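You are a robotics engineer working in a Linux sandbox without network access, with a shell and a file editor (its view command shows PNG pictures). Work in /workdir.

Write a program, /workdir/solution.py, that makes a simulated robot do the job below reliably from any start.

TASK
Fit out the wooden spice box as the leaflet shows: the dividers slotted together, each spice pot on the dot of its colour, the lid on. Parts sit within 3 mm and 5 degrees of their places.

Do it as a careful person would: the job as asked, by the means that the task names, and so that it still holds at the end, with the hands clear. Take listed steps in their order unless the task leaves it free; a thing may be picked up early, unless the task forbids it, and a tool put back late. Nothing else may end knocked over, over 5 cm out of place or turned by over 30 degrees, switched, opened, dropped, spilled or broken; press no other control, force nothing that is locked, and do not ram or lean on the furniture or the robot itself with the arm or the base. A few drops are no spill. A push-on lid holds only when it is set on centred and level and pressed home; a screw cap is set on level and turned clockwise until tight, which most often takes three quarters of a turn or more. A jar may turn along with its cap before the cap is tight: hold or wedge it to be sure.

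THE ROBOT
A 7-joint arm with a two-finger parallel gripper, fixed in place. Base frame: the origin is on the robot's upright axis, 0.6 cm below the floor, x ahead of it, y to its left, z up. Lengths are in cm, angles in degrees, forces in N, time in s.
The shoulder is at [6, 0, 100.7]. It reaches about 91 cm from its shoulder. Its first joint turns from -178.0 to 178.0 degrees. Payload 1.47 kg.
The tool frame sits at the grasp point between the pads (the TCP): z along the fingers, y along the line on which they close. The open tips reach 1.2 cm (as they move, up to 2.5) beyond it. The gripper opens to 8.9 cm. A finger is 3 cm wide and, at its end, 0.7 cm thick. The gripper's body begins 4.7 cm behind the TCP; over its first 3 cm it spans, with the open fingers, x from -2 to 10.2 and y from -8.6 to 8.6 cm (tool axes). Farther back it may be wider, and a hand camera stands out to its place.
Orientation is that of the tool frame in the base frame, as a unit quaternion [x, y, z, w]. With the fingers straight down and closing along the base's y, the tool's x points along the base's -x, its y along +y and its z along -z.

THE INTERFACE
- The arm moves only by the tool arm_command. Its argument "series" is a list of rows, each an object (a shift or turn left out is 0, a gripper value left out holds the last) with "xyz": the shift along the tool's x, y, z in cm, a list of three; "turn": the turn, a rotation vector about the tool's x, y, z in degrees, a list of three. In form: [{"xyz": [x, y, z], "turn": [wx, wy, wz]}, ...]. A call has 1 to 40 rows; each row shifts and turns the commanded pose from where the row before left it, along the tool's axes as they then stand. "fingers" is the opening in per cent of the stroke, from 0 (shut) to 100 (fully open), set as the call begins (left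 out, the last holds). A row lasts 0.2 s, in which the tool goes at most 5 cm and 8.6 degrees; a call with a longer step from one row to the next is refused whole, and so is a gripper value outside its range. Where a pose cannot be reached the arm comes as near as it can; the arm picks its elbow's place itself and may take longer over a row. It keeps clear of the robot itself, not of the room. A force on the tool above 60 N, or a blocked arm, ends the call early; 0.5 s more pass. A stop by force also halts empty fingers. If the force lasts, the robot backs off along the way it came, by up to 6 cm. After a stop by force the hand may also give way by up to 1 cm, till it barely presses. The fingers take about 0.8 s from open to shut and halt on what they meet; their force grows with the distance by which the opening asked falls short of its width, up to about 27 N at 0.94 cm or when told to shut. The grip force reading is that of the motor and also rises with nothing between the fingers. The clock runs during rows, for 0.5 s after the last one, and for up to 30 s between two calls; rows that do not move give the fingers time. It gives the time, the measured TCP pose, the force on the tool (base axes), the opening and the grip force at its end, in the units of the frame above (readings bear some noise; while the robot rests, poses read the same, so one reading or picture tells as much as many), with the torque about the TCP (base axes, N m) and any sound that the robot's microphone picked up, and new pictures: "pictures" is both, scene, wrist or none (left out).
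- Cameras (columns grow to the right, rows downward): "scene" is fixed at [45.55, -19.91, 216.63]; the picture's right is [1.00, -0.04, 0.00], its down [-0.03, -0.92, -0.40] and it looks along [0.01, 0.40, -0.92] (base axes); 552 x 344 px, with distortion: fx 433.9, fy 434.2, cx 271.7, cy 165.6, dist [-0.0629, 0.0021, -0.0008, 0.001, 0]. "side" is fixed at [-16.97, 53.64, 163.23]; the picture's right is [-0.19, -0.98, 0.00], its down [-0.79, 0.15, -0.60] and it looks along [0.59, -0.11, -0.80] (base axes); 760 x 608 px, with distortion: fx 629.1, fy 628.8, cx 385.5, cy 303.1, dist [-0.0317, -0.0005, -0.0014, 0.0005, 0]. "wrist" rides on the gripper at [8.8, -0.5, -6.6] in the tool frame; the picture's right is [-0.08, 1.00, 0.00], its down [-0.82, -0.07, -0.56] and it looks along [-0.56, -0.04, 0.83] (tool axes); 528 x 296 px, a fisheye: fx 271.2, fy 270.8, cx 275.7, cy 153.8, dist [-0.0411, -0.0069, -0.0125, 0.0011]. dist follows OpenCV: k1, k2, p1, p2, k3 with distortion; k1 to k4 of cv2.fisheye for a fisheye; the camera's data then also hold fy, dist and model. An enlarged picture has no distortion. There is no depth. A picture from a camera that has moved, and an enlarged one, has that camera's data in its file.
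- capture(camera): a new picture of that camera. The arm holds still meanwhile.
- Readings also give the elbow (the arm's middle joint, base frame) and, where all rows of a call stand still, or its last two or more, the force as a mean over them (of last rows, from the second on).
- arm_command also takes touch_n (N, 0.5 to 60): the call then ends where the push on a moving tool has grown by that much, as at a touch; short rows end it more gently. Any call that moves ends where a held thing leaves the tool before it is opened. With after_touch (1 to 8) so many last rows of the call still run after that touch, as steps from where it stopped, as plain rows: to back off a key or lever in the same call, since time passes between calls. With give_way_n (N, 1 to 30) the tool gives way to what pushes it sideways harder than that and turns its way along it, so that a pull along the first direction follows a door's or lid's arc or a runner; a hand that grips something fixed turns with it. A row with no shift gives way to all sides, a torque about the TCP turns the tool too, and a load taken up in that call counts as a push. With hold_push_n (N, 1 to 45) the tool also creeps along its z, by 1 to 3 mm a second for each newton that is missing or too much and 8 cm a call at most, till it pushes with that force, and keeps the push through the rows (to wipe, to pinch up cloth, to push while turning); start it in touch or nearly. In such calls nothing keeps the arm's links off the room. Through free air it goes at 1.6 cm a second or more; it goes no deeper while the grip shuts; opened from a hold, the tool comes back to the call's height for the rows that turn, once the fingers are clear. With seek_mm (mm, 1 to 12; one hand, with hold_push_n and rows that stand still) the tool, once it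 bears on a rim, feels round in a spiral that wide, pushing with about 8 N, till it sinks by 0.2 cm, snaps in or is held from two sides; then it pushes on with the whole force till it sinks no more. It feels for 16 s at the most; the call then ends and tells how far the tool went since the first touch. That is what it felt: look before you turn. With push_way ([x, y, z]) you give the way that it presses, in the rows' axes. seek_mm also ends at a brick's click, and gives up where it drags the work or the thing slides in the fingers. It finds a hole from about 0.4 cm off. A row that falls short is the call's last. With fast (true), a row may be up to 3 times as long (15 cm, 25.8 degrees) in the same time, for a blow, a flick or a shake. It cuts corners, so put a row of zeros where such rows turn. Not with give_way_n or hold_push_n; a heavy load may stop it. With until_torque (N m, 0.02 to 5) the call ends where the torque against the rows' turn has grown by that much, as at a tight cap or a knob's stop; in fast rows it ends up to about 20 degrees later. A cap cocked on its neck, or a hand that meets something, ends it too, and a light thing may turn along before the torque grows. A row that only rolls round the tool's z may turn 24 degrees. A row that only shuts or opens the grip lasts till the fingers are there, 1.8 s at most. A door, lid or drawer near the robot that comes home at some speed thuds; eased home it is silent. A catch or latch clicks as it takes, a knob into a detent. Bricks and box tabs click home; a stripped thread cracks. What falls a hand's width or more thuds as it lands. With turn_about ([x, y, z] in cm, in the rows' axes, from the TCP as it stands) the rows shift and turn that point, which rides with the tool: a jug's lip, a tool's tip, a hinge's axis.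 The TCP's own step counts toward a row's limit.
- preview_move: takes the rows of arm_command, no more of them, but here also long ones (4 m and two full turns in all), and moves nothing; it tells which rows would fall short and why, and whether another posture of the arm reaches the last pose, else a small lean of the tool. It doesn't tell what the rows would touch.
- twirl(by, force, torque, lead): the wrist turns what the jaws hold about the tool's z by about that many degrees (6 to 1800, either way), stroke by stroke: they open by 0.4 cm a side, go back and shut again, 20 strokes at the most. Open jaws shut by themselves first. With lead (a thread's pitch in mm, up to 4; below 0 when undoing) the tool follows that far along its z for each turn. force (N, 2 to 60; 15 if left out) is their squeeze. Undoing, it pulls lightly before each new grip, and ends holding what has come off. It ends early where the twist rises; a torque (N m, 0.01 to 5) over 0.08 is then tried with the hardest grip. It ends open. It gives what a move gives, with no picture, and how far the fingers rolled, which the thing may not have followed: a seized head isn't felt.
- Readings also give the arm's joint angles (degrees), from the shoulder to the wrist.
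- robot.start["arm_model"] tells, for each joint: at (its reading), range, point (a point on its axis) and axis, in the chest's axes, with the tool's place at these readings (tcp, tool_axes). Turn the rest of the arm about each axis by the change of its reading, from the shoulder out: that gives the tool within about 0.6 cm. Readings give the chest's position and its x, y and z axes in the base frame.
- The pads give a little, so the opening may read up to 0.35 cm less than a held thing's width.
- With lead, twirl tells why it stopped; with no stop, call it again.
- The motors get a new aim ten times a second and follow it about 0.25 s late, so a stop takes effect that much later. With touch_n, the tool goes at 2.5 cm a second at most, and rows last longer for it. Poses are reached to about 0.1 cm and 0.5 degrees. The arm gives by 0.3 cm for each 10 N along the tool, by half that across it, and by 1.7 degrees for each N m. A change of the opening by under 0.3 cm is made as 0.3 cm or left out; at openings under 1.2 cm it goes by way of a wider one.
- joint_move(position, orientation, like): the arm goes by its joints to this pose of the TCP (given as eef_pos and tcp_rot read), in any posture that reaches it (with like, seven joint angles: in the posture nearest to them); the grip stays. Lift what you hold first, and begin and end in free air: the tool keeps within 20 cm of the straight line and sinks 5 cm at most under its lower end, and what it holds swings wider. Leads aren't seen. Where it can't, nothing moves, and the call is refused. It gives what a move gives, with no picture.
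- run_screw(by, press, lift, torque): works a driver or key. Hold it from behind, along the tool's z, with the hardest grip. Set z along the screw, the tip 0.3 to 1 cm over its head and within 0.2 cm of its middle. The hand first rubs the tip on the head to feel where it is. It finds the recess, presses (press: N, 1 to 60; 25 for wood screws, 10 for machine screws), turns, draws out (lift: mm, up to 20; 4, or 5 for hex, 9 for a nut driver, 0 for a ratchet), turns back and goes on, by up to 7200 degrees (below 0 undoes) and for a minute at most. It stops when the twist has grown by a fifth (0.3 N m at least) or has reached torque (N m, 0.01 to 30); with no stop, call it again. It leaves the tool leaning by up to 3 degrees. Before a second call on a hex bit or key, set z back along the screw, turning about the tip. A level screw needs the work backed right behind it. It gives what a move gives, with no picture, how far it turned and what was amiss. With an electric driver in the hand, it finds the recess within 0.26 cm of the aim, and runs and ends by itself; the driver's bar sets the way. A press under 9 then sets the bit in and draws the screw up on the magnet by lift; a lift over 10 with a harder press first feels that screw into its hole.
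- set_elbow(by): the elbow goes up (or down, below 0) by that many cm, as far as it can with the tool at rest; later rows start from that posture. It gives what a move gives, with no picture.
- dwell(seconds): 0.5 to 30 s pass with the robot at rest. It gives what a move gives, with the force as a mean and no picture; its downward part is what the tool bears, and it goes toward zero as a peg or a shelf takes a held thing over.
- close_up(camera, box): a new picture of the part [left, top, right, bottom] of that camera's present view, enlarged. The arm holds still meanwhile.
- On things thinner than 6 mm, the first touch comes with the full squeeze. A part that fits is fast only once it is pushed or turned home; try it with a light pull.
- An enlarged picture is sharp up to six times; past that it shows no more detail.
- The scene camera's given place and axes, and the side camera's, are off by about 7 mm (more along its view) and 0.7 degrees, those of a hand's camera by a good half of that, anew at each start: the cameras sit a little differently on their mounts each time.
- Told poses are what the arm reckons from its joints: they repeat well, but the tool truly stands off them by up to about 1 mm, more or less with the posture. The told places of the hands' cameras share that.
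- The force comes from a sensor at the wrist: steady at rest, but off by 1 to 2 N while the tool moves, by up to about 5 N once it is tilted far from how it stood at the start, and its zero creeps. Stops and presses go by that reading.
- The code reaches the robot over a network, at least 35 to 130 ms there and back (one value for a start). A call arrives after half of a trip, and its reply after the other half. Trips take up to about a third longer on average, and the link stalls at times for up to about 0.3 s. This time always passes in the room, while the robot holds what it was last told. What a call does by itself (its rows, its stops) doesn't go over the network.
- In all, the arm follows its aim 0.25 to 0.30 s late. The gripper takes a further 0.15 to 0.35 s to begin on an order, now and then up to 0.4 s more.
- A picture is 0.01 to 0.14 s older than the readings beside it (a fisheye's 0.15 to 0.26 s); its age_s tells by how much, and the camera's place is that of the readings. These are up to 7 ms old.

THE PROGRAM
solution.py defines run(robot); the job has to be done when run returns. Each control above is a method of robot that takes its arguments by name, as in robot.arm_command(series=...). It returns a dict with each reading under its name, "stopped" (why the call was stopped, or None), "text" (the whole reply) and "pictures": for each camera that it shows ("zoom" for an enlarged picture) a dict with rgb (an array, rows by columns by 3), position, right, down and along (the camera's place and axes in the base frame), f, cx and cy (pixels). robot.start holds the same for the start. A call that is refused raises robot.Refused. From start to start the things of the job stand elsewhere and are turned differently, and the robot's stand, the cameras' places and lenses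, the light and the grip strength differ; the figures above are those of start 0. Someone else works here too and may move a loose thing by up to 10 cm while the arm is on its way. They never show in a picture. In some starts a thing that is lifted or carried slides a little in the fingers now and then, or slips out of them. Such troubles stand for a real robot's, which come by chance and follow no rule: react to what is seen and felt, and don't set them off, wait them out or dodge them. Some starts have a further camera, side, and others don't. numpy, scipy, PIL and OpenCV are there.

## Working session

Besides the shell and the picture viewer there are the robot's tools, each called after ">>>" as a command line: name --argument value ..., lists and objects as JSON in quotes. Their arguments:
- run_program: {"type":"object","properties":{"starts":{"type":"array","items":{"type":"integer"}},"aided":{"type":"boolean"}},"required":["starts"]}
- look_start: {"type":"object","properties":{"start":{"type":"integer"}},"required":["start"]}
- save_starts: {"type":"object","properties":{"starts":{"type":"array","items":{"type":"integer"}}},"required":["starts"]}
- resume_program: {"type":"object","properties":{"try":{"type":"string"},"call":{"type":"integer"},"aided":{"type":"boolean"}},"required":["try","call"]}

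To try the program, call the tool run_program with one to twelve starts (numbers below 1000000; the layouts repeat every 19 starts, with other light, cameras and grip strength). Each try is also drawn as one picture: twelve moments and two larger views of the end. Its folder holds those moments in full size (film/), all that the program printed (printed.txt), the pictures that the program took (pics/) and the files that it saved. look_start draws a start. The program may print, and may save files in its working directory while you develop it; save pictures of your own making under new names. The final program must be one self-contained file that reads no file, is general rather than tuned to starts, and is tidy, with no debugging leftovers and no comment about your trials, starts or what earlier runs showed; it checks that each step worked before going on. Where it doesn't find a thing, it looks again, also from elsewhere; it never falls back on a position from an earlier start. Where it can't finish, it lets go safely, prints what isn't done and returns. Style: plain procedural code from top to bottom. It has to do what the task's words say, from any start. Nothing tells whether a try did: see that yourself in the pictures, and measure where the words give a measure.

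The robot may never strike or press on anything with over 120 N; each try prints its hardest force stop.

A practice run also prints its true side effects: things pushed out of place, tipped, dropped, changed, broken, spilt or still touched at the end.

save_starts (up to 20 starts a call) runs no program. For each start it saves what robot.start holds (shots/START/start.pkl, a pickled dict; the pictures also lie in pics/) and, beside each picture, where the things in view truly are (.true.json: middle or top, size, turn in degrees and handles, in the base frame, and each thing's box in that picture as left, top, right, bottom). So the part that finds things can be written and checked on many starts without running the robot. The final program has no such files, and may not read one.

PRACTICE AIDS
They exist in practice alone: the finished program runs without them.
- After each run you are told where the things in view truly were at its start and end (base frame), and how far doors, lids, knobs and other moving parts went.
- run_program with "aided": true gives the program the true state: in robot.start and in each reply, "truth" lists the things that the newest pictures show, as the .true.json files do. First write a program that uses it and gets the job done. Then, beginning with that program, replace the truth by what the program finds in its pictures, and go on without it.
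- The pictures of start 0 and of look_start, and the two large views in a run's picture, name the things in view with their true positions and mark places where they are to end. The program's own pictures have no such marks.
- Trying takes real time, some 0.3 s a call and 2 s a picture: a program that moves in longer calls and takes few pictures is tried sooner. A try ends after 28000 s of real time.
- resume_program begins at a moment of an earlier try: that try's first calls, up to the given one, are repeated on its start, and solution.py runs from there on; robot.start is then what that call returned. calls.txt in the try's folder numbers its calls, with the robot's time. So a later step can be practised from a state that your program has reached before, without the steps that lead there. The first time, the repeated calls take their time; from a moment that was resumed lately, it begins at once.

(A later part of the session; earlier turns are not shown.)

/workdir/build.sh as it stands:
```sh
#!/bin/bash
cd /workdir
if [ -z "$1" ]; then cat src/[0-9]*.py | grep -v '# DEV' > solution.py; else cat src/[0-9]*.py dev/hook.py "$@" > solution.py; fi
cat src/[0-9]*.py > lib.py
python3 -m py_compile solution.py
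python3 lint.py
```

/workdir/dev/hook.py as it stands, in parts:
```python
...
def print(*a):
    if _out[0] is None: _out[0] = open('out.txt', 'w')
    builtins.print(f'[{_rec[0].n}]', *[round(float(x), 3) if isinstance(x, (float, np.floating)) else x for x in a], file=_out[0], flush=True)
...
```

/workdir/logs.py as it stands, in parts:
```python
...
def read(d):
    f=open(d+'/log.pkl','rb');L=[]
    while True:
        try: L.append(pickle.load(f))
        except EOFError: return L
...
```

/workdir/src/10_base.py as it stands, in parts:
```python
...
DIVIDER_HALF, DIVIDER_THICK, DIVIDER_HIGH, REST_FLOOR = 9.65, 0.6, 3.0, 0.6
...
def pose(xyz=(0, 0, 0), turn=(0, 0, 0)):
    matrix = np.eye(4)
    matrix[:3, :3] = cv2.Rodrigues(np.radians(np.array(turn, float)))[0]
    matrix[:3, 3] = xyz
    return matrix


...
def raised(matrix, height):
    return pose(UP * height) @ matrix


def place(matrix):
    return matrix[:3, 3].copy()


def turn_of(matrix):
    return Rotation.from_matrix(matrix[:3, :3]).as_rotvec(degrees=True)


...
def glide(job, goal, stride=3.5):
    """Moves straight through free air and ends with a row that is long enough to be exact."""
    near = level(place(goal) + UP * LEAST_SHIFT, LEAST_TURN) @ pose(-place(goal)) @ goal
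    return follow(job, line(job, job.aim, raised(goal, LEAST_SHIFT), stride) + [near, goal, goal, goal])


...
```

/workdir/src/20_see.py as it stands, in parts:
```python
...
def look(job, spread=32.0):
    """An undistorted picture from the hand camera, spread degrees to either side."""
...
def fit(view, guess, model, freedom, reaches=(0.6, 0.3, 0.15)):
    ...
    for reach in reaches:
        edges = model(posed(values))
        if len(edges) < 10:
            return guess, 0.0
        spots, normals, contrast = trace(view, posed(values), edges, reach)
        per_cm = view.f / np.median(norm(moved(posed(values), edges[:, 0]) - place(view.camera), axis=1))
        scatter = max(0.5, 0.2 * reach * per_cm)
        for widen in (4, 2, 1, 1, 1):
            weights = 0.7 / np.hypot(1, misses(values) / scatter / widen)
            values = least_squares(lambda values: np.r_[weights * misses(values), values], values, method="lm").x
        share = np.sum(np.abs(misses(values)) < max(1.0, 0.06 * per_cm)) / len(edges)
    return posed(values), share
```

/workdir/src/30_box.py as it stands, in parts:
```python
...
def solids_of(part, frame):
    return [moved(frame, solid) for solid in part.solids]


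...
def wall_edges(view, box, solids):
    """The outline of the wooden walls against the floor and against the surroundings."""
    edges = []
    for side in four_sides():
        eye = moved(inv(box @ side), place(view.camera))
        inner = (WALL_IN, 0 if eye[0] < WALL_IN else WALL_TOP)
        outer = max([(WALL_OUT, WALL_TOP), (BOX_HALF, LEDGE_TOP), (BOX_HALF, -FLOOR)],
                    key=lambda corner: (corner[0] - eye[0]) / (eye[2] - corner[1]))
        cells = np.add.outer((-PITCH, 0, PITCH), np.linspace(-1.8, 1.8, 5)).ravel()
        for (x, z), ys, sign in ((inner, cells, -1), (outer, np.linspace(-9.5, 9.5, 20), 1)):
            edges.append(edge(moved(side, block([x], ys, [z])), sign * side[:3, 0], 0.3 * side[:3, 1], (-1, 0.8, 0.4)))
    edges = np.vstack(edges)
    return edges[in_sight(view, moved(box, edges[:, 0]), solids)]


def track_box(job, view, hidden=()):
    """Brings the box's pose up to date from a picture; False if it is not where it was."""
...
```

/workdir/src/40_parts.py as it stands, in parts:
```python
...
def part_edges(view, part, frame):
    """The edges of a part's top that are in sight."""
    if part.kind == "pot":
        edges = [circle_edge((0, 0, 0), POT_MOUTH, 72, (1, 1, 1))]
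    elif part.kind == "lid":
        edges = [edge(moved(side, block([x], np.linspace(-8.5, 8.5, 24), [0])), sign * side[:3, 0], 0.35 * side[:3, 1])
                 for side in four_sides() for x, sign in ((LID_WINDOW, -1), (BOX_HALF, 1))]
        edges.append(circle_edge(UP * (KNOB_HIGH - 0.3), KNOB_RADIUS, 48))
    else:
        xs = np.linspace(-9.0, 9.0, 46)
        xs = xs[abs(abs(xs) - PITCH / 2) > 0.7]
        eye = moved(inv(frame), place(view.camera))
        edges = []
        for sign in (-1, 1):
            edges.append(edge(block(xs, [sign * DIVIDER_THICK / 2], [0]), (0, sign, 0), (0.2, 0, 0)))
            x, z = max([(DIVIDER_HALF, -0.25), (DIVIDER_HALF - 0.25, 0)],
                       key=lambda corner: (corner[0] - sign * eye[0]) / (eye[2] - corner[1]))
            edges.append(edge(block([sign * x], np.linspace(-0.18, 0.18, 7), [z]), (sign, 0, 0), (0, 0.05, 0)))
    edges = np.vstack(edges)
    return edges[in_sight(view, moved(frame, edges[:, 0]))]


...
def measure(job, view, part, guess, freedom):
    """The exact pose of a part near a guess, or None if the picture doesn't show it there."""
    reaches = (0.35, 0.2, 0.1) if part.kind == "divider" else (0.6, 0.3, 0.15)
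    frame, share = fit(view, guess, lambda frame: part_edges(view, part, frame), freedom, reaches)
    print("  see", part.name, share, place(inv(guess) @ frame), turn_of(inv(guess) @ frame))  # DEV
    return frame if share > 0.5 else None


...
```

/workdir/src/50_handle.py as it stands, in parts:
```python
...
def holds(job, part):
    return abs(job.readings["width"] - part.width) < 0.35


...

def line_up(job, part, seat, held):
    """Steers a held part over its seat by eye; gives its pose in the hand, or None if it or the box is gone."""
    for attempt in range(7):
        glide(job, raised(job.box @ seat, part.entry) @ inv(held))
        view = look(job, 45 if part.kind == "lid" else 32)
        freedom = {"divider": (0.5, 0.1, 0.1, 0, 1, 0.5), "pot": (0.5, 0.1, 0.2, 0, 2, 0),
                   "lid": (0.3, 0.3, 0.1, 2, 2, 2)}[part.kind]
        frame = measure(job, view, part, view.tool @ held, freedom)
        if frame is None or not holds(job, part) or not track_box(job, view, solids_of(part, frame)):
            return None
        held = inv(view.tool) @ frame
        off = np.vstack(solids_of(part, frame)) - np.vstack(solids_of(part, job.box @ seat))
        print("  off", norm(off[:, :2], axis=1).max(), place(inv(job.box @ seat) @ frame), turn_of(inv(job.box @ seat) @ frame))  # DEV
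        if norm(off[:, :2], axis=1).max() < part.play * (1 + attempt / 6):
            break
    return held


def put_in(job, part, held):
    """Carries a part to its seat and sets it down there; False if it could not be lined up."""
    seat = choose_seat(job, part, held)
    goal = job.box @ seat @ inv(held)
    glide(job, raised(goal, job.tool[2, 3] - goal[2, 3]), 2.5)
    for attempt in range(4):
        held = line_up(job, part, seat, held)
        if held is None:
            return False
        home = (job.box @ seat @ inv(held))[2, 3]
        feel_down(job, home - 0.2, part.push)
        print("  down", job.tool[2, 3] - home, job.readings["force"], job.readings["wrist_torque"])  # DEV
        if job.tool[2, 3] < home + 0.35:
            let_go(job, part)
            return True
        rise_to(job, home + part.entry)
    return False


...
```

>>> run_program --starts '[2]' --aided true

```text
start 2: the program ran to its end; ended at 207 s after 123 calls; force stops 0; side effects: masala dark1 is still touched; picture: runs/009_start2/film.png
truly, at the start (base frame, cm): wooden spice box middle [56.6, 19.5, 77.0], turned -42.0 degrees; pale divider middle [69.4, -11.8, 77.1], turned 139.0 degrees; dark divider middle [67.2, -14.4, 77.1], turned 139.0 degrees; pale divider middle [71.6, -9.3, 77.1], turned 139.0 degrees; dark divider middle [73.9, -6.7, 77.1], turned 139.0 degrees; yellow spice pot middle [19.7, 32.6, 77.6], turned 48.0 degrees; red spice pot middle [34.9, 43.1, 77.6], turned 65.0 degrees; green spice pot middle [33.0, 24.5, 77.6], turned 148.0 degrees; black spice pot middle [27.0, 30.8, 77.6], turned -42.0 degrees; white spice pot middle [42.3, 37.6, 77.6], turned 106.0 degrees; brown spice pot middle [35.7, 30.7, 77.6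], turned -3.0 degrees; pink spice pot middle [32.0, 35.5, 77.6], turned 156.0 degrees; orange spice pot middle [28.1, 44.2, 77.6], turned 90.0 degrees; purple spice pot middle [23.4, 37.6, 77.6], turned 62.0 degrees; spice box lid middle [86.0, 8.9, 78.2], turned -27.0 degrees; white parts tray middle [30.5, 35.7, 75.7], turned -33.0 degrees
truly, at the end (base frame, cm): wooden spice box middle [56.5, 19.5, 77.0], turned -42.0 degrees; pale divider middle [54.3, 17.0, 77.3], turned 138.0 degrees; dark divider middle [54.0, 21.7, 77.3], turned -132.0 degrees; pale divider middle [58.7, 22.0, 77.3], turned 138.0 degrees; dark divider middle [59.4, 17.8, 98.0], turned -132.0 degrees; yellow spice pot middle [19.7, 32.6, 77.6], turned 48.0 degrees; red spice pot middle [34.9, 43.1, 77.6], turned 65.0 degrees; green spice pot middle [33.0, 24.5, 77.6], turned 148.0 degrees; black spice pot middle [27.0, 30.8, 77.6], turned -42.0 degrees; white spice pot middle [42.3, 37.6, 77.6], turned 106.0 degrees; brown spice pot middle [35.7, 30.7, 77.6], turned -3.0 degrees; pink spice pot middle [32.0, 35.5, 77.6], turned 156.0 degrees; orange spice pot middle [28.1, 44.2, 77.6], turned 90.0 degrees; purple spice pot middle [23.4, 37.6, 77.6], turned 62.0 degrees; spice box lid middle [86.0, 8.9, 78.2], turned -27.0 degrees; leaflet middle [72.7, 50.2, 88.2], turned -48.0 degrees
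```

```bash
cd /workdir; cat runs/009_start2/out.txt | head -120
```

```text
[18] cal [-0.19  0.24 -0.03 -0.    0.17  0.05  0.12 -0.18  0.16  0.02] 0.127 [56.59 19.48 75.76] -42.332
[18] PART back pale divider 0 34.7
[20]   dividers [0.82, 0.81, 0.42]
[24]   see back pale divider 1.0 [ 0.01 -0.04  0.  ] [ 0.    0.   -0.83]
[27]   grip 0.59 [-1.01  0.    0.56] 180.0 [0.1, -0.1, 0.2]
[32]   see back pale divider 1.0 [-0.19 -0.04  0.  ] [0.   0.08 0.07]
[32]   box 0.966 [-0.03  0.02  0.  ] -0.04
[32]   off 0.16 [-0.15 -0.03  3.86] [-0.2  -0.   -0.13]
[34]   see back pale divider 1.0 [0. 0. 0.] [ 0. -0.  0.]
[34]   box 0.973 [0.02 0.01 0.  ] 0.017
[34]   off 0.123 [0.06 0.06 3.84] [ 0.43 -0.17 -0.11]
[36]   see back pale divider 1.0 [-0. -0.  0.] [ 0.    0.01 -0.  ]
[36]   box 0.965 [-0.02 -0.02  0.  ] -0.031
[36]   off 0.074 [-0.04 -0.03  3.88] [-0.33  0.08 -0.11]
[37]   down 0.008 [-0.8, -0.1, 2.3] [-0.16, -0.1, 0.07]
[42]   box 0.957 [-0.06 -0.01  0.  ] 0.083
[42]   see back pale divider 1.0 [0.01 0.02 0.  ] [ 0.    0.   -0.21]
[42] PART front pale divider 0 77.3
[44]   dividers [0.8, 0.42, 0.37]
[48]   see front pale divider 1.0 [-0.03 -0.12  0.  ] [0.   0.   0.62]
[51]   grip 0.59 [-0.96  0.    0.64] 180.0 [-0.1, 0.0, 0.0]
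[56]   see front pale divider 1.0 [-0.15 -0.04  0.  ] [-0.    0.07 -0.12]
[56]   box 0.949 [ 0.   -0.02  0.  ] 0.032
[56]   off 0.137 [-0.13  0.    3.71] [0.15 0.05 0.05]
[58]   see front pale divider 1.0 [ 0.  0. -0.] [ 0.    0.03 -0.  ]
[58]   box 0.964 [0.01 0.04 0.  ] 0.007
[58]   off 0.044 [0.02 0.02 3.73] [ 0.13  0.08 -0.08]
[59]   down 0.043 [1.0, -1.2, 4.0] [-0.15, -0.19, 0.0]
[64]   box 0.955 [-0.12 -0.07  0.  ] -0.148
[64]   see front pale divider 1.0 [ 0.   -0.01  0.  ] [0.   0.   0.08]
[64] PART left dark divider 0 116.6
[66]   dividers [0.79, 0.72, 0.49]
[70]   see left dark divider 0.926 [-0.03  0.06  0.  ] [ 0.    0.   -0.85]
[73]   grip 0.59 [-1.02  0.    0.59] 180.0 [-0.2, -0.1, 0.2]
[78]   see left dark divider 1.0 [-0.07 -0.05 -0.02] [ 0.   -0.13 -0.15]
[78]   box 0.995 [-0.01 -0.    0.  ] 0.031
[78]   off 0.13 [-0.12 -0.02  3.74] [ 0.11 -0.11 -0.05]
[80]   see left dark divider 1.0 [ 0.01 -0.   -0.02] [-0.   -0.11 -0.02]
[80]   box 0.995 [-0.01 -0.02  0.  ] 0.011
[80]   off 0.068 [-0.01  0.05  3.7 ] [ 0.11 -0.21 -0.09]
[81]   down -0.022 [-0.3, 0.0, 0.5] [0.06, -0.06, 0.01]
[86]   box 0.959 [ 0.05 -0.06  0.  ] 0.012
[86]   see left dark divider 1.0 [-0.27 -0.05  0.  ] [ 0.    0.   -0.05]
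[86] PART right dark divider 0 154.3
[88]   dividers [0.75, 0.56, 0.54]
[92]   see right dark divider 0.883 [0.09 0.21 0.  ] [ 0.    0.   -0.89]
[95]   grip 0.59 [-0.93  0.    0.6 ] 180.0 [-0.1, -0.3, 0.4]
[100]   see right dark divider 1.0 [ 0.03 -0.05 -0.02] [ 0.   -0.21 -0.28]
[100]   box 0.949 [-0.03  0.    0.  ] 0.037
[100]   off 0.134 [0.11 0.03 3.76] [ 0.03 -0.14 -0.22]
[102]   see right dark divider 1.0 [ 0.   -0.   -0.01] [-0.    0.03 -0.01]
[102]   box 0.944 [-0.03 -0.    0.  ] -0.004
[102]   off 0.028 [0.02 0.   3.73] [ 0.03 -0.14 -0.01]
[103]   down 2.588 [0.0, -0.2, -0.1] [0.04, 0.0, 0.0]
[106]   see right dark divider 1.0 [ 0.21 -0.01  0.03] [-0.    0.46  0.03]
[106]   box 0.955 [0.05 0.09 0.  ] 0.094
[106]   off 0.37 [ 0.36 -0.08  3.84] [-0.28  0.2  -0.06]
[108]   see right dark divider 1.0 [-0.01  0.    0.03] [-0.    0.49 -0.02]
[108]   box 0.943 [-0.01  0.02  0.  ] 0.023
[108]   off 0.049 [-0.01  0.02  3.83] [ 0.02  0.3  -0.13]
[109]   down 2.034 [-0.4, -0.3, 0.8] [0.01, 0.01, 0.0]
[112]   see right dark divider 0.973 [ 0.22 -0.    0.04] [0.   0.57 0.11]
[112]   box 0.942 [ 0.04 -0.03  0.  ] -0.042
[112]   off 0.202 [ 0.19 -0.    3.84] [0.08 0.31 0.3 ]
[114]   see right dark divider 1.0 [-0.01  0.    0.03] [-0.    0.42  0.01]
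[114]   box 0.951 [0.   0.04 0.  ] 0.02
[114]   off 0.025 [ 0.01 -0.    3.88] [ 0.07  0.22 -0.11]
[115]   down 2.145 [-0.5, -0.3, 0.9] [0.01, 0.02, 0.0]
[118]   see right dark divider 1.0 [ 0.09 -0.    0.03] [ 0.    0.44 -0.01]
[118]   box 0.934 [-0.04 -0.02  0.  ] -0.013
[118]   off 0.092 [ 0.07 -0.03  3.82] [-0.06  0.19  0.17]
[120]   see right dark divider 1.0 [-0.02 -0.    0.02] [ 0.    0.38 -0.01]
[120]   box 0.933 [ 0.   -0.03  0.  ] -0.01
[120]   off 0.042 [-0.02  0.01  3.84] [ 0.01  0.37 -0.01]
[121]   down 2.229 [-0.1, -0.1, 0.7] [0.03, -0.03, 0.01]
[123] Not done: right dark divider, yellow pot, red pot, green pot, black pot, white pot, brown pot, pink pot, orange pot, purple pot, lid
```

```bash
cd /workdir && python3 logs.py 009_start2 36 86 102 106 114 120; python3 - <<'E'
import logs
L=logs.read('runs/009_start2')
for i in (37,59,103,109,115): print(i,L[i][2]['text'][:330].replace('\n',' | '))
print(L[106][2].keys()); print([ (t['name'],t['centre'],t['yaw'],t['tilt']) for t in L[120][2].get('truth',[])])
E
```

```text
37 time: 68.5 | eef_pos: [59.47, 21.39, 79.32] | tcp_rot: [0.932, -0.362, 0.004, 0.002] | force: [-0.8, -0.1, 2.3] | wrist_torque: [-0.16, -0.1, 0.07] | width: 0.59 | grip_force: 19.7 | joint angles: [17.9, 32.6, 4.6, 102.3, -4.2, 45.1, 67.1] | elbow: [25.1, 6.61, 122.59] | joints allow a turn about the tool's z of: [140.0, -270.0] | chest position: [
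59 time: 107.6 | eef_pos: [54.87, 16.5, 79.43] | tcp_rot: [0.933, -0.36, 0.003, 0.001] | force: [1.0, -1.2, 4.0] | wrist_torque: [-0.15, -0.19, 0.0] | width: 0.59 | grip_force: 18.5 | joint angles: [22.1, 22.9, -3.5, 117.9, 1.7, 39.1, 59.8] | elbow: [21.11, 5.8, 125.7] | joints allow a turn about the tool's z of: [150.0, -270.0] | chest position: [-0.
103 time: 183.4 | eef_pos: [59.55, 17.92, 81.98] | tcp_rot: [0.914, 0.406, 0.007, 0.0] | force: [0.0, -0.2, -0.1] | wrist_torque: [0.04, 0.0, 0.0] | width: 0.59 | grip_force: 19.5 | joint angles: [18.2, 27.6, 0.3, 105.4, -0.1, 46.3, -29.4] | elbow: [23.28, 5.7, 124.22] | joints allow a turn about the tool's z of: [240.0, -180.0] | chest position: [-0.0
109 time: 190.1 | eef_pos: [59.77, 18.12, 81.35] | tcp_rot: [0.914, 0.405, 0.0, 0.003] | force: [-0.4, -0.3, 0.8] | wrist_torque: [0.01, 0.01, 0.0] | width: 0.59 | grip_force: 19.4 | joint angles: [18.4, 29.0, 0.3, 104.0, -0.6, 46.9, -28.6] | elbow: [23.78, 6.0, 123.81] | joints allow a turn about the tool's z of: [240.0, -180.0] | chest position: [-0.
115 time: 196.6 | eef_pos: [59.98, 18.29, 81.37] | tcp_rot: [0.915, 0.404, -0.009, 0.007] | force: [-0.5, -0.3, 0.9] | wrist_torque: [0.01, 0.02, 0.0] | width: 0.59 | grip_force: 19.6 | joint angles: [18.7, 30.1, 0.3, 102.1, -1.3, 48.8, -27.9] | elbow: [24.21, 6.19, 123.39] | joints allow a turn about the tool's z of: [240.0, -180.0] | chest position: 
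dict_keys(['stopped', 'text', '1.24 times; it has an f, cx and cy of its own', 'truth', 'pictures'])
[('wooden spice box', [56.5, 19.5, 77.0], -42.0, 0), ('pale divider', [54.3, 17.0, 77.3], 138.0, 0), ('dark divider', [54.0, 21.7, 77.3], -132.0, 0), ('pale divider', [58.8, 22.0, 77.3], 138.0, 0), ('dark divider', [59.5, 17.8, 81.0], -132.0, 6), ('yellow spice pot', [19.7, 32.6, 77.6], 48.0, 0), ('red spice pot', [34.9, 43.1, 77.6], 65.0, 0), ('green spice pot', [33.0, 24.5, 77.6], 148.0, 0), ('black spice pot', [27.0, 30.8, 77.6], -42.0, 0), ('white spice pot', [42.3, 37.6, 77.6], 106.0, 0), ('brown spice pot', [35.7, 30.7, 77.6], -3.0, 0), ('pink spice pot', [32.0, 35.5, 77.6], 156.0, 0), ('orange spice pot', [28.1, 44.2, 77.6], 90.0, 0), ('purple spice pot', [23.4, 37.6, 77.6], 62.0, 0), ('spice box lid', [86.0, 8.9, 78.2], -27.0, 0), ('divider rest', [70.5, -10.5, 75.8], -41.0, 0)]
```

View /workdir/pics/m.png

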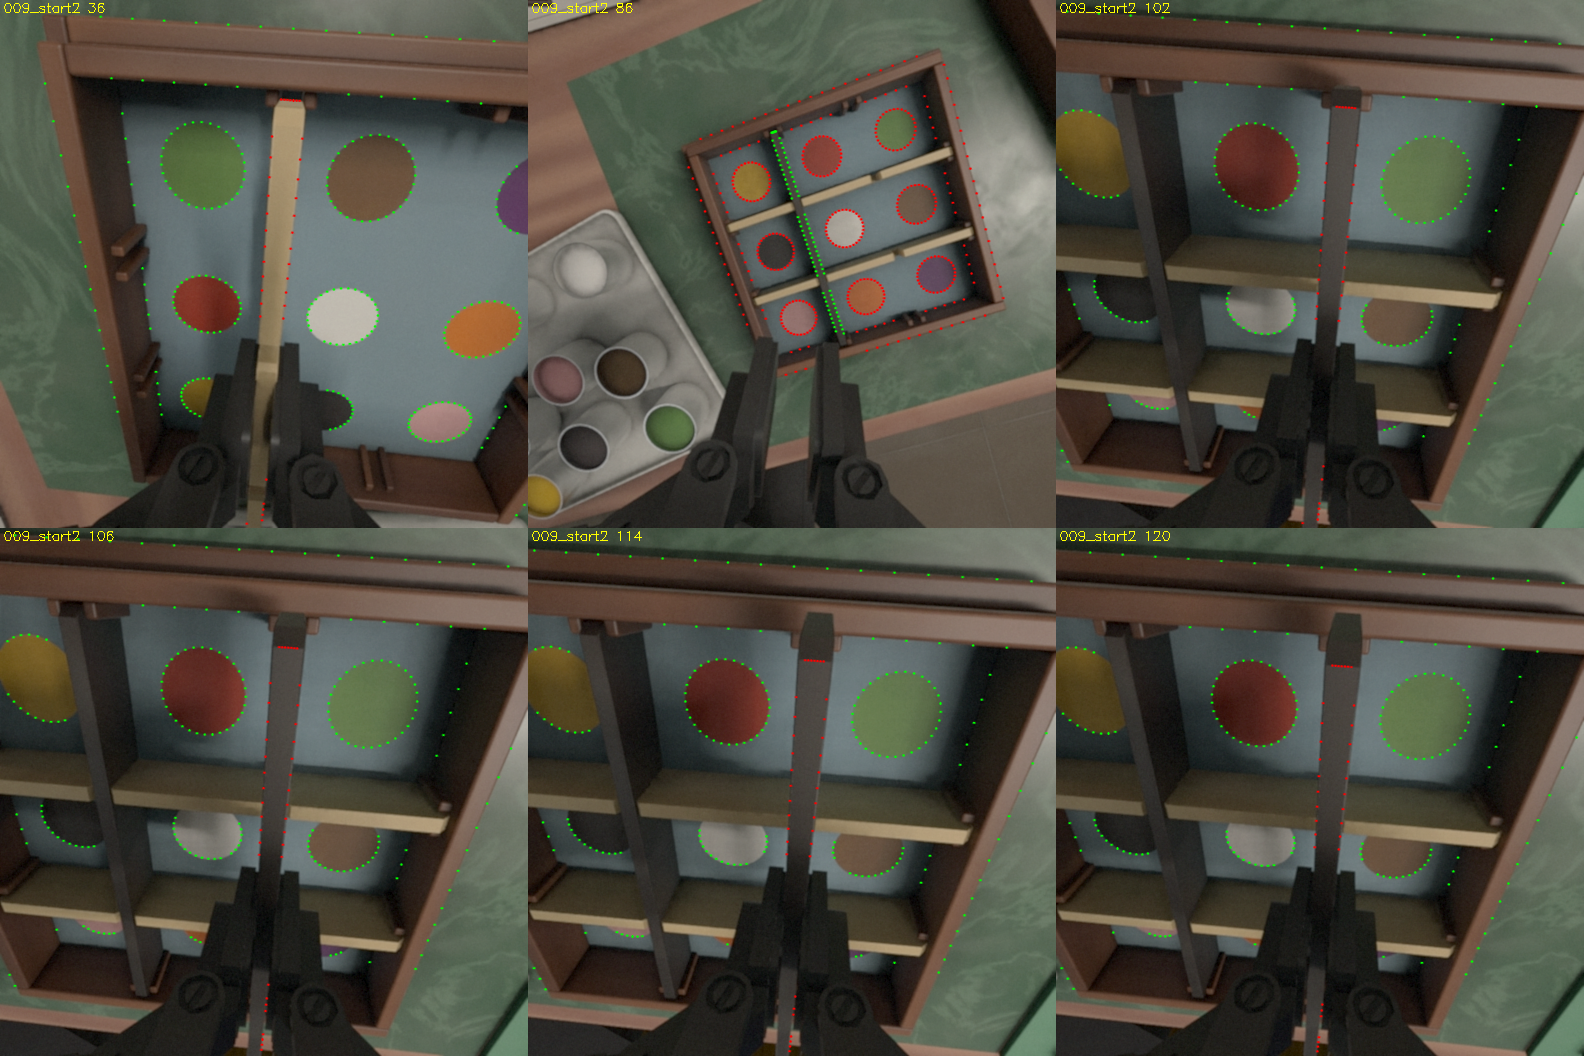

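```bash
cd /workdir && python3 - <<'E'
p='src/20_see.py';s=open(p).read()
s=s.replace("weights = 0.7 / np.hypot","weights = 1.5 / np.hypot")
open(p,'w').write(s)
p='src/40_parts.py';s=open(p).read()
s=s.replace("""max([(DIVIDER_HALF, -0.25), (DIVIDER_HALF - 0.25, 0)],""","""max([(DIVIDER_HALF - 0.25, 0), (DIVIDER_HALF, -0.25), (DIVIDER_HALF, 0.25 - DIVIDER_HIGH)],""")
s=s.replace("""[z]), (sign, 0, 0), (0, 0.05, 0)))""","""[z]), (sign, 0, 0), (0, 0.05, 0), COOLER))""")
open(p,'w').write(s)
p='src/30_box.py';s=open(p).read()
s=s.replace("(-1, 0.8, 0.4)","COOLER")
open(p,'w').write(s)
p='src/10_base.py';s=open(p).read()
s=s.replace("\nUP = ","COOLER = (-1, 0.75, 0.5)  # the change of colour from wood to the blue floor or to a green ground\n\nUP = ")
open(p,'w').write(s)
p='src/50_handle.py';s=open(p).read()
s=s.replace(s[s.index("def line_up"):s.index("def put_in")],'''def look_in_hand(job, part, held, freedom):
    """Measures a held part and the box in one picture; gives the part's pose in the hand, or None."""
    view = look(job, 45 if part.kind == "lid" else 32)
    frame = measure(job, view, part, view.tool @ held, freedom)
    if frame is None or not holds(job, part) or not track_box(job, view, solids_of(part, frame)):
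        return None
    return inv(view.tool) @ frame


def line_up(job, part, seat, held):
    """Steers a held part over its seat by eye; gives its pose in the hand, or None if it or the box is gone."""
    freedom = {"divider": (0.5, 0.1, 0.1, 0, 3, 0.5), "pot": (0.5, 0.1, 0.2, 0, 2, 0),
               "lid": (0.3, 0.3, 0.1, 2, 2, 2)}[part.kind]
    if part.kind == "divider":  # its end shows clearly against the floor, but not against the wall
        glide(job, raised(job.box @ seat, part.entry + 0.5) @ inv(held) @ pose((-4, 0, 0)))
        held, freedom = look_in_hand(job, part, held, freedom), (0, 0.1, 0, 0, 0, 0.5)
    for attempt in range(7):
        if held is None:
            return None
        glide(job, raised(job.box @ seat, part.entry) @ inv(held))
        held = look_in_hand(job, part, held, freedom)
        if held is None:
            return None
        frame = job.tool @ held
        off = np.vstack(solids_of(part, frame)) - np.vstack(solids_of(part, job.box @ seat))
        print("  off", norm(off[:, :2], axis=1).max(), place(inv(job.box @ seat) @ frame), turn_of(inv(job.box @ seat) @ frame))  # DEV
        if norm(off[:, :2], axis=1).max() < part.play * (1 + attempt / 6):
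            break
    return held


''')
open(p,'w').write(s)
E
./build.sh dev/full.py
```

```text
unused ['linear_sum_assignment'] lines 957
```

>>> run_program --starts '[2,7]' --aided true

```text
start 2: the program ran to its end; ended at 105 s after 57 calls; force stops 0; side effects: none; picture: runs/010_start2/film.png
truly, at the start (base frame, cm): wooden spice box middle [56.6, 19.5, 77.0], turned -42.0 degrees; pale divider middle [69.4, -11.8, 77.1], turned 139.0 degrees; dark divider middle [67.2, -14.4, 77.1], turned 139.0 degrees; pale divider middle [71.6, -9.3, 77.1], turned 139.0 degrees; dark divider middle [73.9, -6.7, 77.1], turned 139.0 degrees; yellow spice pot middle [19.7, 32.6, 77.6], turned 48.0 degrees; red spice pot middle [34.9, 43.1, 77.6], turned 65.0 degrees; green spice pot middle [33.0, 24.5, 77.6], turned 148.0 degrees; black spice pot middle [27.0, 30.8, 77.6], turned -42.0 degrees; white spice pot middle [42.3, 37.6, 77.6], turned 106.0 degrees; brown spice pot middle [35.7, 30.7, 77.6], turned -3.0 degrees; pink spice pot middle [32.0, 35.5, 77.6], turned 156.0 degrees; orange spice pot middle [28.1, 44.2, 77.6], turned 90.0 degrees; purple spice pot middle [23.4, 37.6, 77.6], turned 62.0 degrees; spice box lid middle [86.0, 8.9, 78.2], turned -27.0 degrees; white parts tray middle [30.5, 35.7, 75.7], turned -33.0 degrees
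truly, at the end (base frame, cm): wooden spice box middle [56.6, 19.5, 77.0], turned -42.0 degrees; pale divider middle [57.3, 14.2, 78.1], turned 138.0 degrees; dark divider middle [67.2, -14.4, 77.1], turned 139.0 degrees; pale divider middle [58.8, 22.0, 77.3], turned 138.0 degrees; dark divider middle [73.9, -6.7, 77.1], turned 139.0 degrees; yellow spice pot middle [19.7, 32.6, 77.6], turned 48.0 degrees; red spice pot middle [34.9, 43.1, 77.6], turned 65.0 degrees; green spice pot middle [33.0, 24.5, 77.6], turned 148.0 degrees; black spice pot middle [27.0, 30.8, 77.6], turned -42.0 degrees; white spice pot middle [42.3, 37.6, 77.6], turned 106.0 degrees; brown spice pot middle [35.7, 30.7, 77.6], turned -3.0 degrees; pink spice pot middle [32.0, 35.5, 77.6], turned 156.0 degrees; orange spice pot middle [28.1, 44.2, 77.6], turned 90.0 degrees; purple spice pot middle [23.4, 37.6, 77.6], turned 62.0 degrees; spice box lid middle [86.0, 8.9, 78.2], turned -27.0 degrees; white parts tray middle [30.5, 35.7, 75.7], turned -33.0 degrees

start 7: the program ran to its end; ended at 629 s after 361 calls; force stops 0; side effects: none; picture: runs/010_start7/film.png
truly, at the start (base frame, cm): wooden spice box middle [64.7, 24.5, 76.6], turned -51.0 degrees; pale divider middle [68.0, -6.0, 76.7], turned 121.0 degrees; dark divider middle [73.9, -2.6, 76.7], turned -59.0 degrees; pale divider middle [71.0, -4.3, 76.7], turned -59.0 degrees; dark divider middle [76.8, -0.8, 76.7], turned 121.0 degrees; yellow spice pot middle [32.5, 45.3, 77.3], turned -76.0 degrees; red spice pot middle [45.4, 56.7, 77.3], turned 145.0 degrees; green spice pot middle [39.1, 41.4, 77.3], turned 30.0 degrees; black spice pot middle [38.6, 54.8, 77.3], turned -164.0 degrees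; white spice pot middle [45.4, 46.4, 77.3], turned 90.0 degrees; brown spice pot middle [55.2, 44.6, 77.3], turned 176.0 degrees; pink spice pot middle [50.5, 52.9, 77.3], turned 19.0 degrees; orange spice pot middle [48.3, 39.1, 77.3], turned -118.0 degrees; purple spice pot middle [43.6, 34.1, 77.3], turned -98.0 degrees; spice box lid middle [92.5, 9.1, 77.9], turned -69.0 degrees; white parts tray middle [44.3, 46.8, 75.3], turned -50.0 degrees
truly, at the end (base frame, cm): wooden spice box middle [64.7, 24.6, 76.6], turned -51.0 degrees; pale divider middle [67.3, 26.7, 76.9], turned 130.0 degrees; dark divider middle [62.6, 27.1, 76.9], turned 39.0 degrees; pale divider middle [62.1, 22.4, 76.9], turned -50.0 degrees; dark divider middle [66.8, 22.0, 76.9], turned -141.0 degrees; yellow spice pot middle [65.7, 34.0, 77.7], turned -52.0 degrees; red spice pot middle [69.9, 28.8, 77.7], turned 164.0 degrees; green spice pot middle [73.8, 23.6, 77.7], turned 52.0 degrees; black spice pot middle [60.5, 29.8, 77.7], turned -118.0 degrees; white spice pot middle [64.7, 24.6, 77.7], turned 134.0 degrees; brown spice pot middle [69.0, 19.4, 77.7], turned -131.0 degrees; pink spice pot middle [55.3, 25.5, 77.7], turned 73.0 degrees; orange spice pot middle [59.5, 20.3, 77.7], turned -127.0 degrees; purple spice pot middle [63.8, 15.2, 77.7], turned -84.0 degrees; spice box lid middle [92.5, 9.1, 77.9], turned -69.0 degrees; leaflet middle [84.0, 54.5, 87.9], turned -54.0 degrees
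```

```bash
cd /workdir; grep -v -e ' box ' runs/010_start2/out.txt | sed 's/  */ /g' | cut -c1-110 | head -150
```

```text
[18] cal [-0.14 0.23 -0.03 -0.02 0.07 0.2 0.12 -0.18 0.15 -0.14] 0.123 [56.59 19.48 75.75] -42.5
[18] PART back pale divider 0 34.8
[20] dividers [0.83, 0.82, 0.4]
[24] see back pale divider 0.926 [0.08 0.03 0. ] [0. 0. 0.48]
[27] grip 0.59 [-0.97 0. 0.59] 180.0 [0.3, -0.2, 0.4]
[32] see back pale divider 1.0 [-0.05 -0.04 0.03] [ 0. -0.44 -0.07]
[34] see back pale divider 0.865 [-0. 0. -0.] [-0. -0. 0.02]
[34] off 0.095 [-0. -0.04 3.86] [-0.21 -0.07 0.26]
[36] see back pale divider 0.838 [ 0. -0. 0.] [-0. -0. -0.01]
[36] off 0.025 [-0.01 -0.01 3.82] [-0.2 -0.06 -0.03]
[37] down 0.023 [-0.3, -0.4, 3.5] [0.1, 0.18, 0.04]
[42] see back pale divider 0.904 [ 0.38 -0. 0. ] [0. 0. 0.03]
[42] PART front pale divider 0 77.5
[44] dividers [0.82, 0.42, 0.37]
[48] see front pale divider 0.926 [ 0. -0.01 0. ] [0. 0. 0.45]
[51] grip 0.59 [-1.02 0. 0.62] 180.0 [0.0, 0.0, 0.1]
[54] !! ['stopped in row 15: the held thing left the tool; the commanded pose is now the measured one']
[56] see front pale divider 0.29 [-0.08 -0.16 0.07] [-0. 6.33 0.36]
[57] Not done: front pale divider, left dark divider, right dark divider, yellow pot, red pot, green pot, blac
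```

View /workdir/runs/010_start2/film.png

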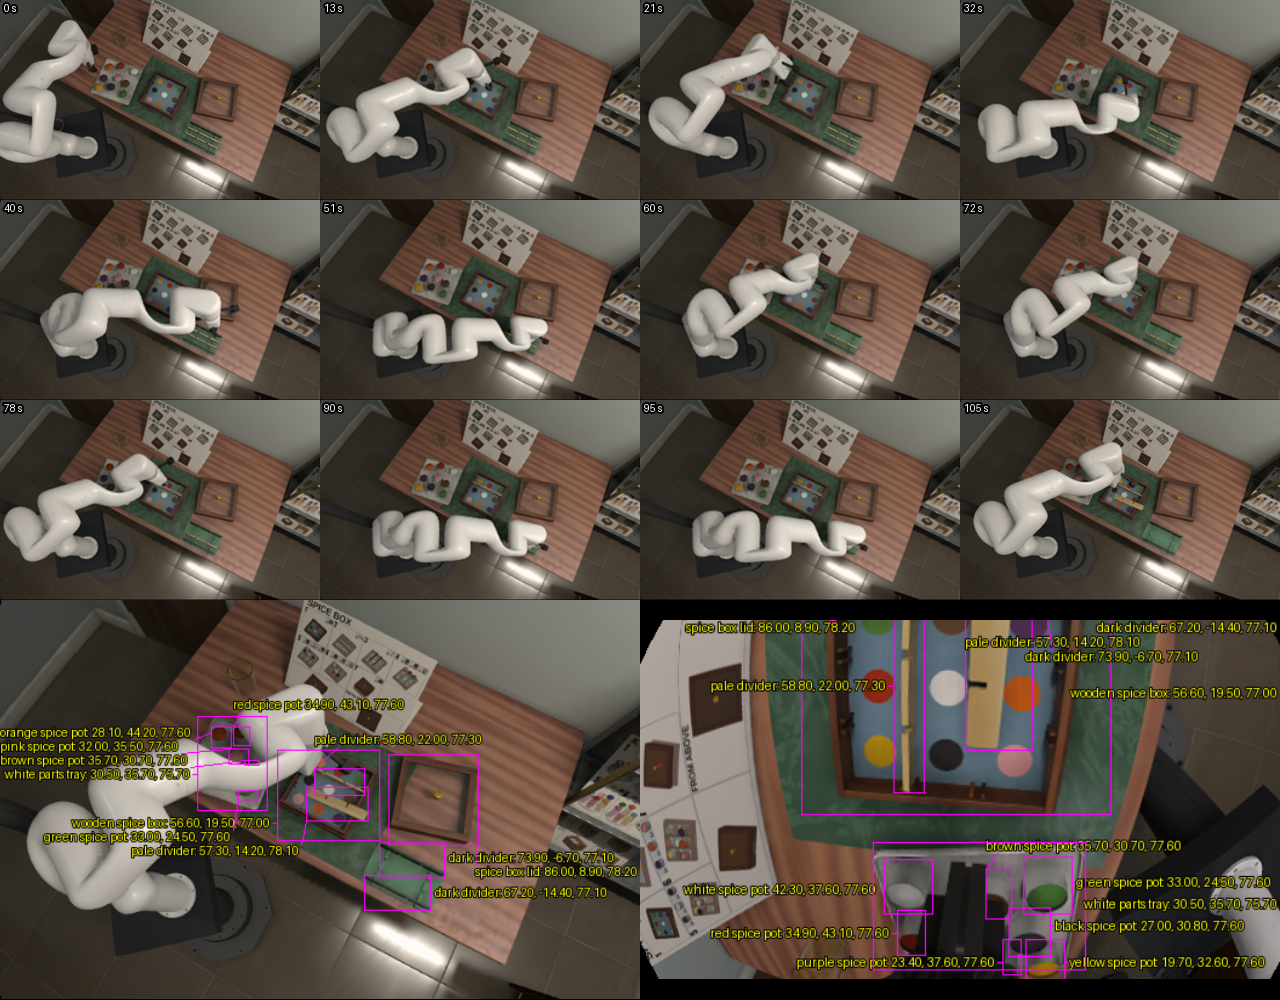

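```bash
cd /workdir && python3 - <<'E'
import logs
L=logs.read('runs/010_start2')
for i in (51,52,53,54,55): print(i,len(L[i][1]['series']),L[i][2]['text'][:300].replace('\n',' | '))
print([t for t in L[56][2]['truth'] if 'pale' in t['name']])
E
sed 's/  */ /g' runs/010_start7/out.txt | cut -c1-100 | awk '/yellow|white|black|lid|down|!!/'
```

```text
51 3 time: 94.0 | eef_pos: [70.18, -12.53, 79.17] | tcp_rot: [0.935, -0.356, 0.001, -0.001] | force: [0.0, 0.0, 0.1] | mean force: [-0.13, 0.06, 0.17] | wrist_torque: [-0.03, -0.02, 0.01] | width: 0.59 | grip_force: 19.2 | joint angles: [-4.1, 47.7, -10.0, 76.9, 8.9, 56.0, 25.9] | elbow: [31.0, -2.7, 116.58] | joints allow 
52 4 time: 95.4 | eef_pos: [70.18, -12.54, 81.17] | tcp_rot: [0.935, -0.356, 0.001, 0.0] | force: [0.0, -0.2, -0.4] | wrist_torque: [0.03, 0.0, 0.01] | width: 0.59 | grip_force: 19.2 | joint angles: [-4.0, 46.1, -10.2, 76.4, 8.6, 58.2, 26.0] | elbow: [30.6, -2.69, 117.29] | joints allow a turn about the tool's z of: [170.
53 3 time: 96.7 | eef_pos: [70.18, -12.47, 86.06] | tcp_rot: [0.935, -0.356, 0.001, 0.0] | force: [-0.2, -0.1, -0.3] | wrist_torque: [0.02, -0.02, 0.0] | width: 0.59 | grip_force: 19.0 | joint angles: [-3.9, 42.7, -10.6, 73.8, 8.0, 64.1, 26.5] | elbow: [29.52, -2.6, 118.69] | joints allow a turn about the tool's z of: [16
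54 18 time: 100.0 | eef_pos: [55.05, 16.38, 86.27] | tcp_rot: [0.935, -0.356, 0.002, 0.001] | force: [0.3, -0.1, 0.2] | wrist_torque: [0.02, 0.05, -0.01] | width: 0.0 | grip_force: 16.6 | joint angles: [23.0, 15.9, -4.7, 114.9, 1.5, 49.1, 59.2] | elbow: [18.18, 4.69, 127.37] | joints allow a turn about the tool's z of: [12
55 6 time: 101.8 | eef_pos: [52.05, 19.06, 83.73] | tcp_rot: [0.931, -0.364, 0.002, 0.0] | force: [-0.2, -0.1, 0.0] | mean force: [-0.17, -0.02, 0.06] | wrist_torque: [0.01, -0.02, 0.01] | width: 0.0 | grip_force: 16.1 | joint angles: [25.8, 15.3, -3.4, 120.7, 1.2, 43.9, 64.4] | elbow: [17.61, 5.3, 127.58] | joints allow a 
[{'name': 'pale divider', 'centre': [57.3, 14.2, 78.1], 'size': [19.3, 0.6, 3.0], 'yaw': 138.0, 'tilt': 90, 'foot_top_z': [75.8, 80.4]}, {'name': 'pale divider', 'centre': [58.8, 22.0, 77.3], 'size': [19.3, 0.6, 3.0], 'yaw': 138.0, 'tilt': 0, 'foot_top_z': [75.8, 78.8]}]
[39] down -0.004 [-0.1, -1.2, 3.0] [0.22, 0.19, 0.04]
[61] down 0.044 [0.0, -1.2, 3.7] [0.21, 0.19, 0.02]
[85] down 2.761 [-0.1, 0.1, 0.0] [-0.03, -0.03, -0.01]
[93] down -0.067 [-0.7, 0.1, 3.0] [-0.06, 0.05, -0.02]
[109] !! ['stopped in row 3: the held thing left the tool; the commanded pose is now the measured on
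[130] down 0.003 [0.5, 0.4, 2.3] [0.07, -0.13, -0.03]
[135] PART yellow pot 0 234.3
[143] see yellow pot 1.0 [-0.03 -0.02 0. ] [0. 0. 0.]
[151] see yellow pot 1.0 [0.02 0.01 0. ] [ 0. 0.23 -0. ]
[152] down 0.015 [0.2, 0.7, 1.1] [-0.05, -0.02, -0.01]
[157] see yellow pot 1.0 [ 0.03 -0.01 0. ] [0. 0. 0.]
[172] down -0.004 [-0.2, 0.3, 1.7] [-0.09, 0.06, -0.02]
[189] !! ['out of reach, approached as far as the arm can: row 16 (row 16: the arm is stretched; sho
[190] !! ['out of reach, approached as far as the arm can: row 1 (row 1: the arm is stretched; short
[192] !! ['out of reach, approached as far as the arm can: row 1 (row 1: the arm is stretched; short
[194] !! ['out of reach, approached as far as the arm can: row 1 (row 1: the arm is stretched; short
[196] !! ['out of reach, approached as far as the arm can: row 1 (row 1: the arm is stretched; short
[198] !! ['out of reach, approached as far as the arm can: row 1 (row 1: the arm is stretched; short
[200] !! ['out of reach, approached as far as the arm can: row 1 (row 1: the arm is stretched; short
[202] !! ['out of reach, approached as far as the arm can: row 1 (row 1: the arm is stretched; short
[204] down 0.014 [0.0, 0.4, 1.2] [-0.08, 0.03, -0.01]
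[207] !! ['out of reach, approached as far as the arm can: row 2 (row 2: the arm is stretched; short
[209] PART black pot 0 356.0
[215] see black pot 1.0 [-0.11 0.03 0. ] [0. 0. 0.]
[223] see black pot 1.0 [0.01 0.01 0. ] [-0. 0.32 0. ]
[225] see black pot 1.0 [ 0. -0. 0.] [-0. -0.01 0. ]
[226] down -0.018 [0.2, 0.5, 0.8] [-0.06, 0.0, 0.0]
[231] see black pot 1.0 [-0.03 0.02 0. ] [ 0. 0. -0.]
[231] PART white pot 0 396.6
[237] see white pot 0.542 [ 0.22 -0.29 0. ] [0. 0. 0.]
[245] see white pot 0.981 [-0.08 0.01 0.02] [-0. 0.36 -0. ]
[247] see white pot 0.981 [ 0. -0. 0.] [ 0. 0.03 -0. ]
[248] down 0.008 [0.2, 0.6, 0.5] [-0.06, -0.01, -0.01]
[253] see white pot 1.0 [-0.04 0.02 0. ] [0. 0. 0.]
[268] down 0.004 [0.0, 0.4, 2.1] [-0.09, 0.07, -0.01]
[290] down 0.011 [0.3, 0.8, 1.0] [-0.09, 0.03, -0.01]
[310] down 0.017 [0.3, 0.4, 1.5] [-0.04, 0.02, -0.01]
[332] down 0.017 [0.0, 0.7, 1.1] [-0.07, -0.04, -0.01]
[337] PART lid 0 585.0
[345] see lid 0.411 [-0.19 0.2 0. ] [ 0. 0. -0.29]
[347] !! ['out of reach, approached as far as the arm can: row 1 (row 1: joint 4 at its end (1 is at
[356] see lid 0.438 [-0.11 -0.02 0. ] [ 0. 0. -0.23]
[361] Not done: lid
```

```bash
cd /workdir && python3 logs.py 010_start7 237 245 345 356; sed 's/  */ /g' runs/010_start7/out.txt | awk -F'[][]' '($2>=76 && $2<=93)||($2>=106&&$2<=120)||($2>=325&&$2<=337)' | cut -c1-100
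```

```text
[80] see left dark divider 1.0 [ 0.14 -0.03 -0.01] [ 0. -0.38 -0.16]
[80] box 0.922 [-0.02 0.04 0. ] 0.047
[82] see left dark divider 0.794 [0. 0.01 0. ] [0. 0. 0.04]
[82] box 0.977 [ 0.02 -0.01 0. ] 0.023
[82] off 0.106 [-0.06 -0.02 3.85] [-0.27 0.41 -0.17]
[84] see left dark divider 0.794 [0. 0. 0.] [-0. -0. 0.01]
[84] box 0.958 [-0. 0.01 0. ] -0.021
[84] off 0.053 [-0.02 0.04 3.82] [-0.04 0.04 0.06]
[85] down 2.761 [-0.1, 0.1, 0.0] [-0.03, -0.03, -0.01]
[88] see left dark divider 1.0 [-0.13 -0.01 -0.04] [-0. 1.28 -0.02]
[88] box 0.923 [-0.01 0.11 0. ] -0.098
[90] see left dark divider 0.943 [-0. 0. 0.] [-0. 0. 0.01]
[90] box 0.977 [ 0.01 -0.02 0. ] -0.02
[90] off 0.08 [-0.02 -0.03 3.85] [ 0.08 -0. 0.29]
[92] see left dark divider 0.971 [ 0. -0. 0.] [ 0. 0. -0.]
[92] box 0.937 [-0.01 -0.01 0. ] -0.033
[92] off 0.018 [ 0.01 -0.01 3.8 ] [0.1 0.02 0.01]
[93] down -0.067 [-0.7, 0.1, 3.0] [-0.06, 0.05, -0.02]
[107] grip 0.59 [-0.88 0. 0.48] 174.0 [0.0, 0.1, 0.5]
[109] !! ['stopped in row 3: the held thing left the tool; the commanded pose is now the measured on
[111] PART right dark divider 1 193.6
[113] dividers [0.74, 0.61, 0.6]
[117] see right dark divider 0.755 [-0.18 0.19 0. ] [ 0. 0. -0.53]
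[120] grip 0.59 [-0.9 0. 0.49] 174.0 [0.1, 0.2, 0.2]
[329] see purple pot 1.0 [0.01 0.01 0.05] [-0. 0.31 -0. ]
[329] box 0.66 [-0.16 -0.14 0. ] 1.347
[329] off 0.109 [ 0. -0.02 5.32] [-0.18 0.13 -1.59]
[331] see purple pot 1.0 [0. 0. 0.] [ 0. -0.02 0. ]
[331] box 0.711 [0.01 0. 0. ] -0.043
[331] off 0.054 [0.01 0.01 5.26] [-0.33 -0.31 0.25]
[332] down 0.017 [0.0, 0.7, 1.1] [-0.07, -0.04, -0.01]
[337] box 0.706 [0.18 0.13 0. ] -1.286
[337] see purple pot 1.0 [-0.03 0.06 0. ] [ 0. 0. -0.]
[337] PART lid 0 585.0
```

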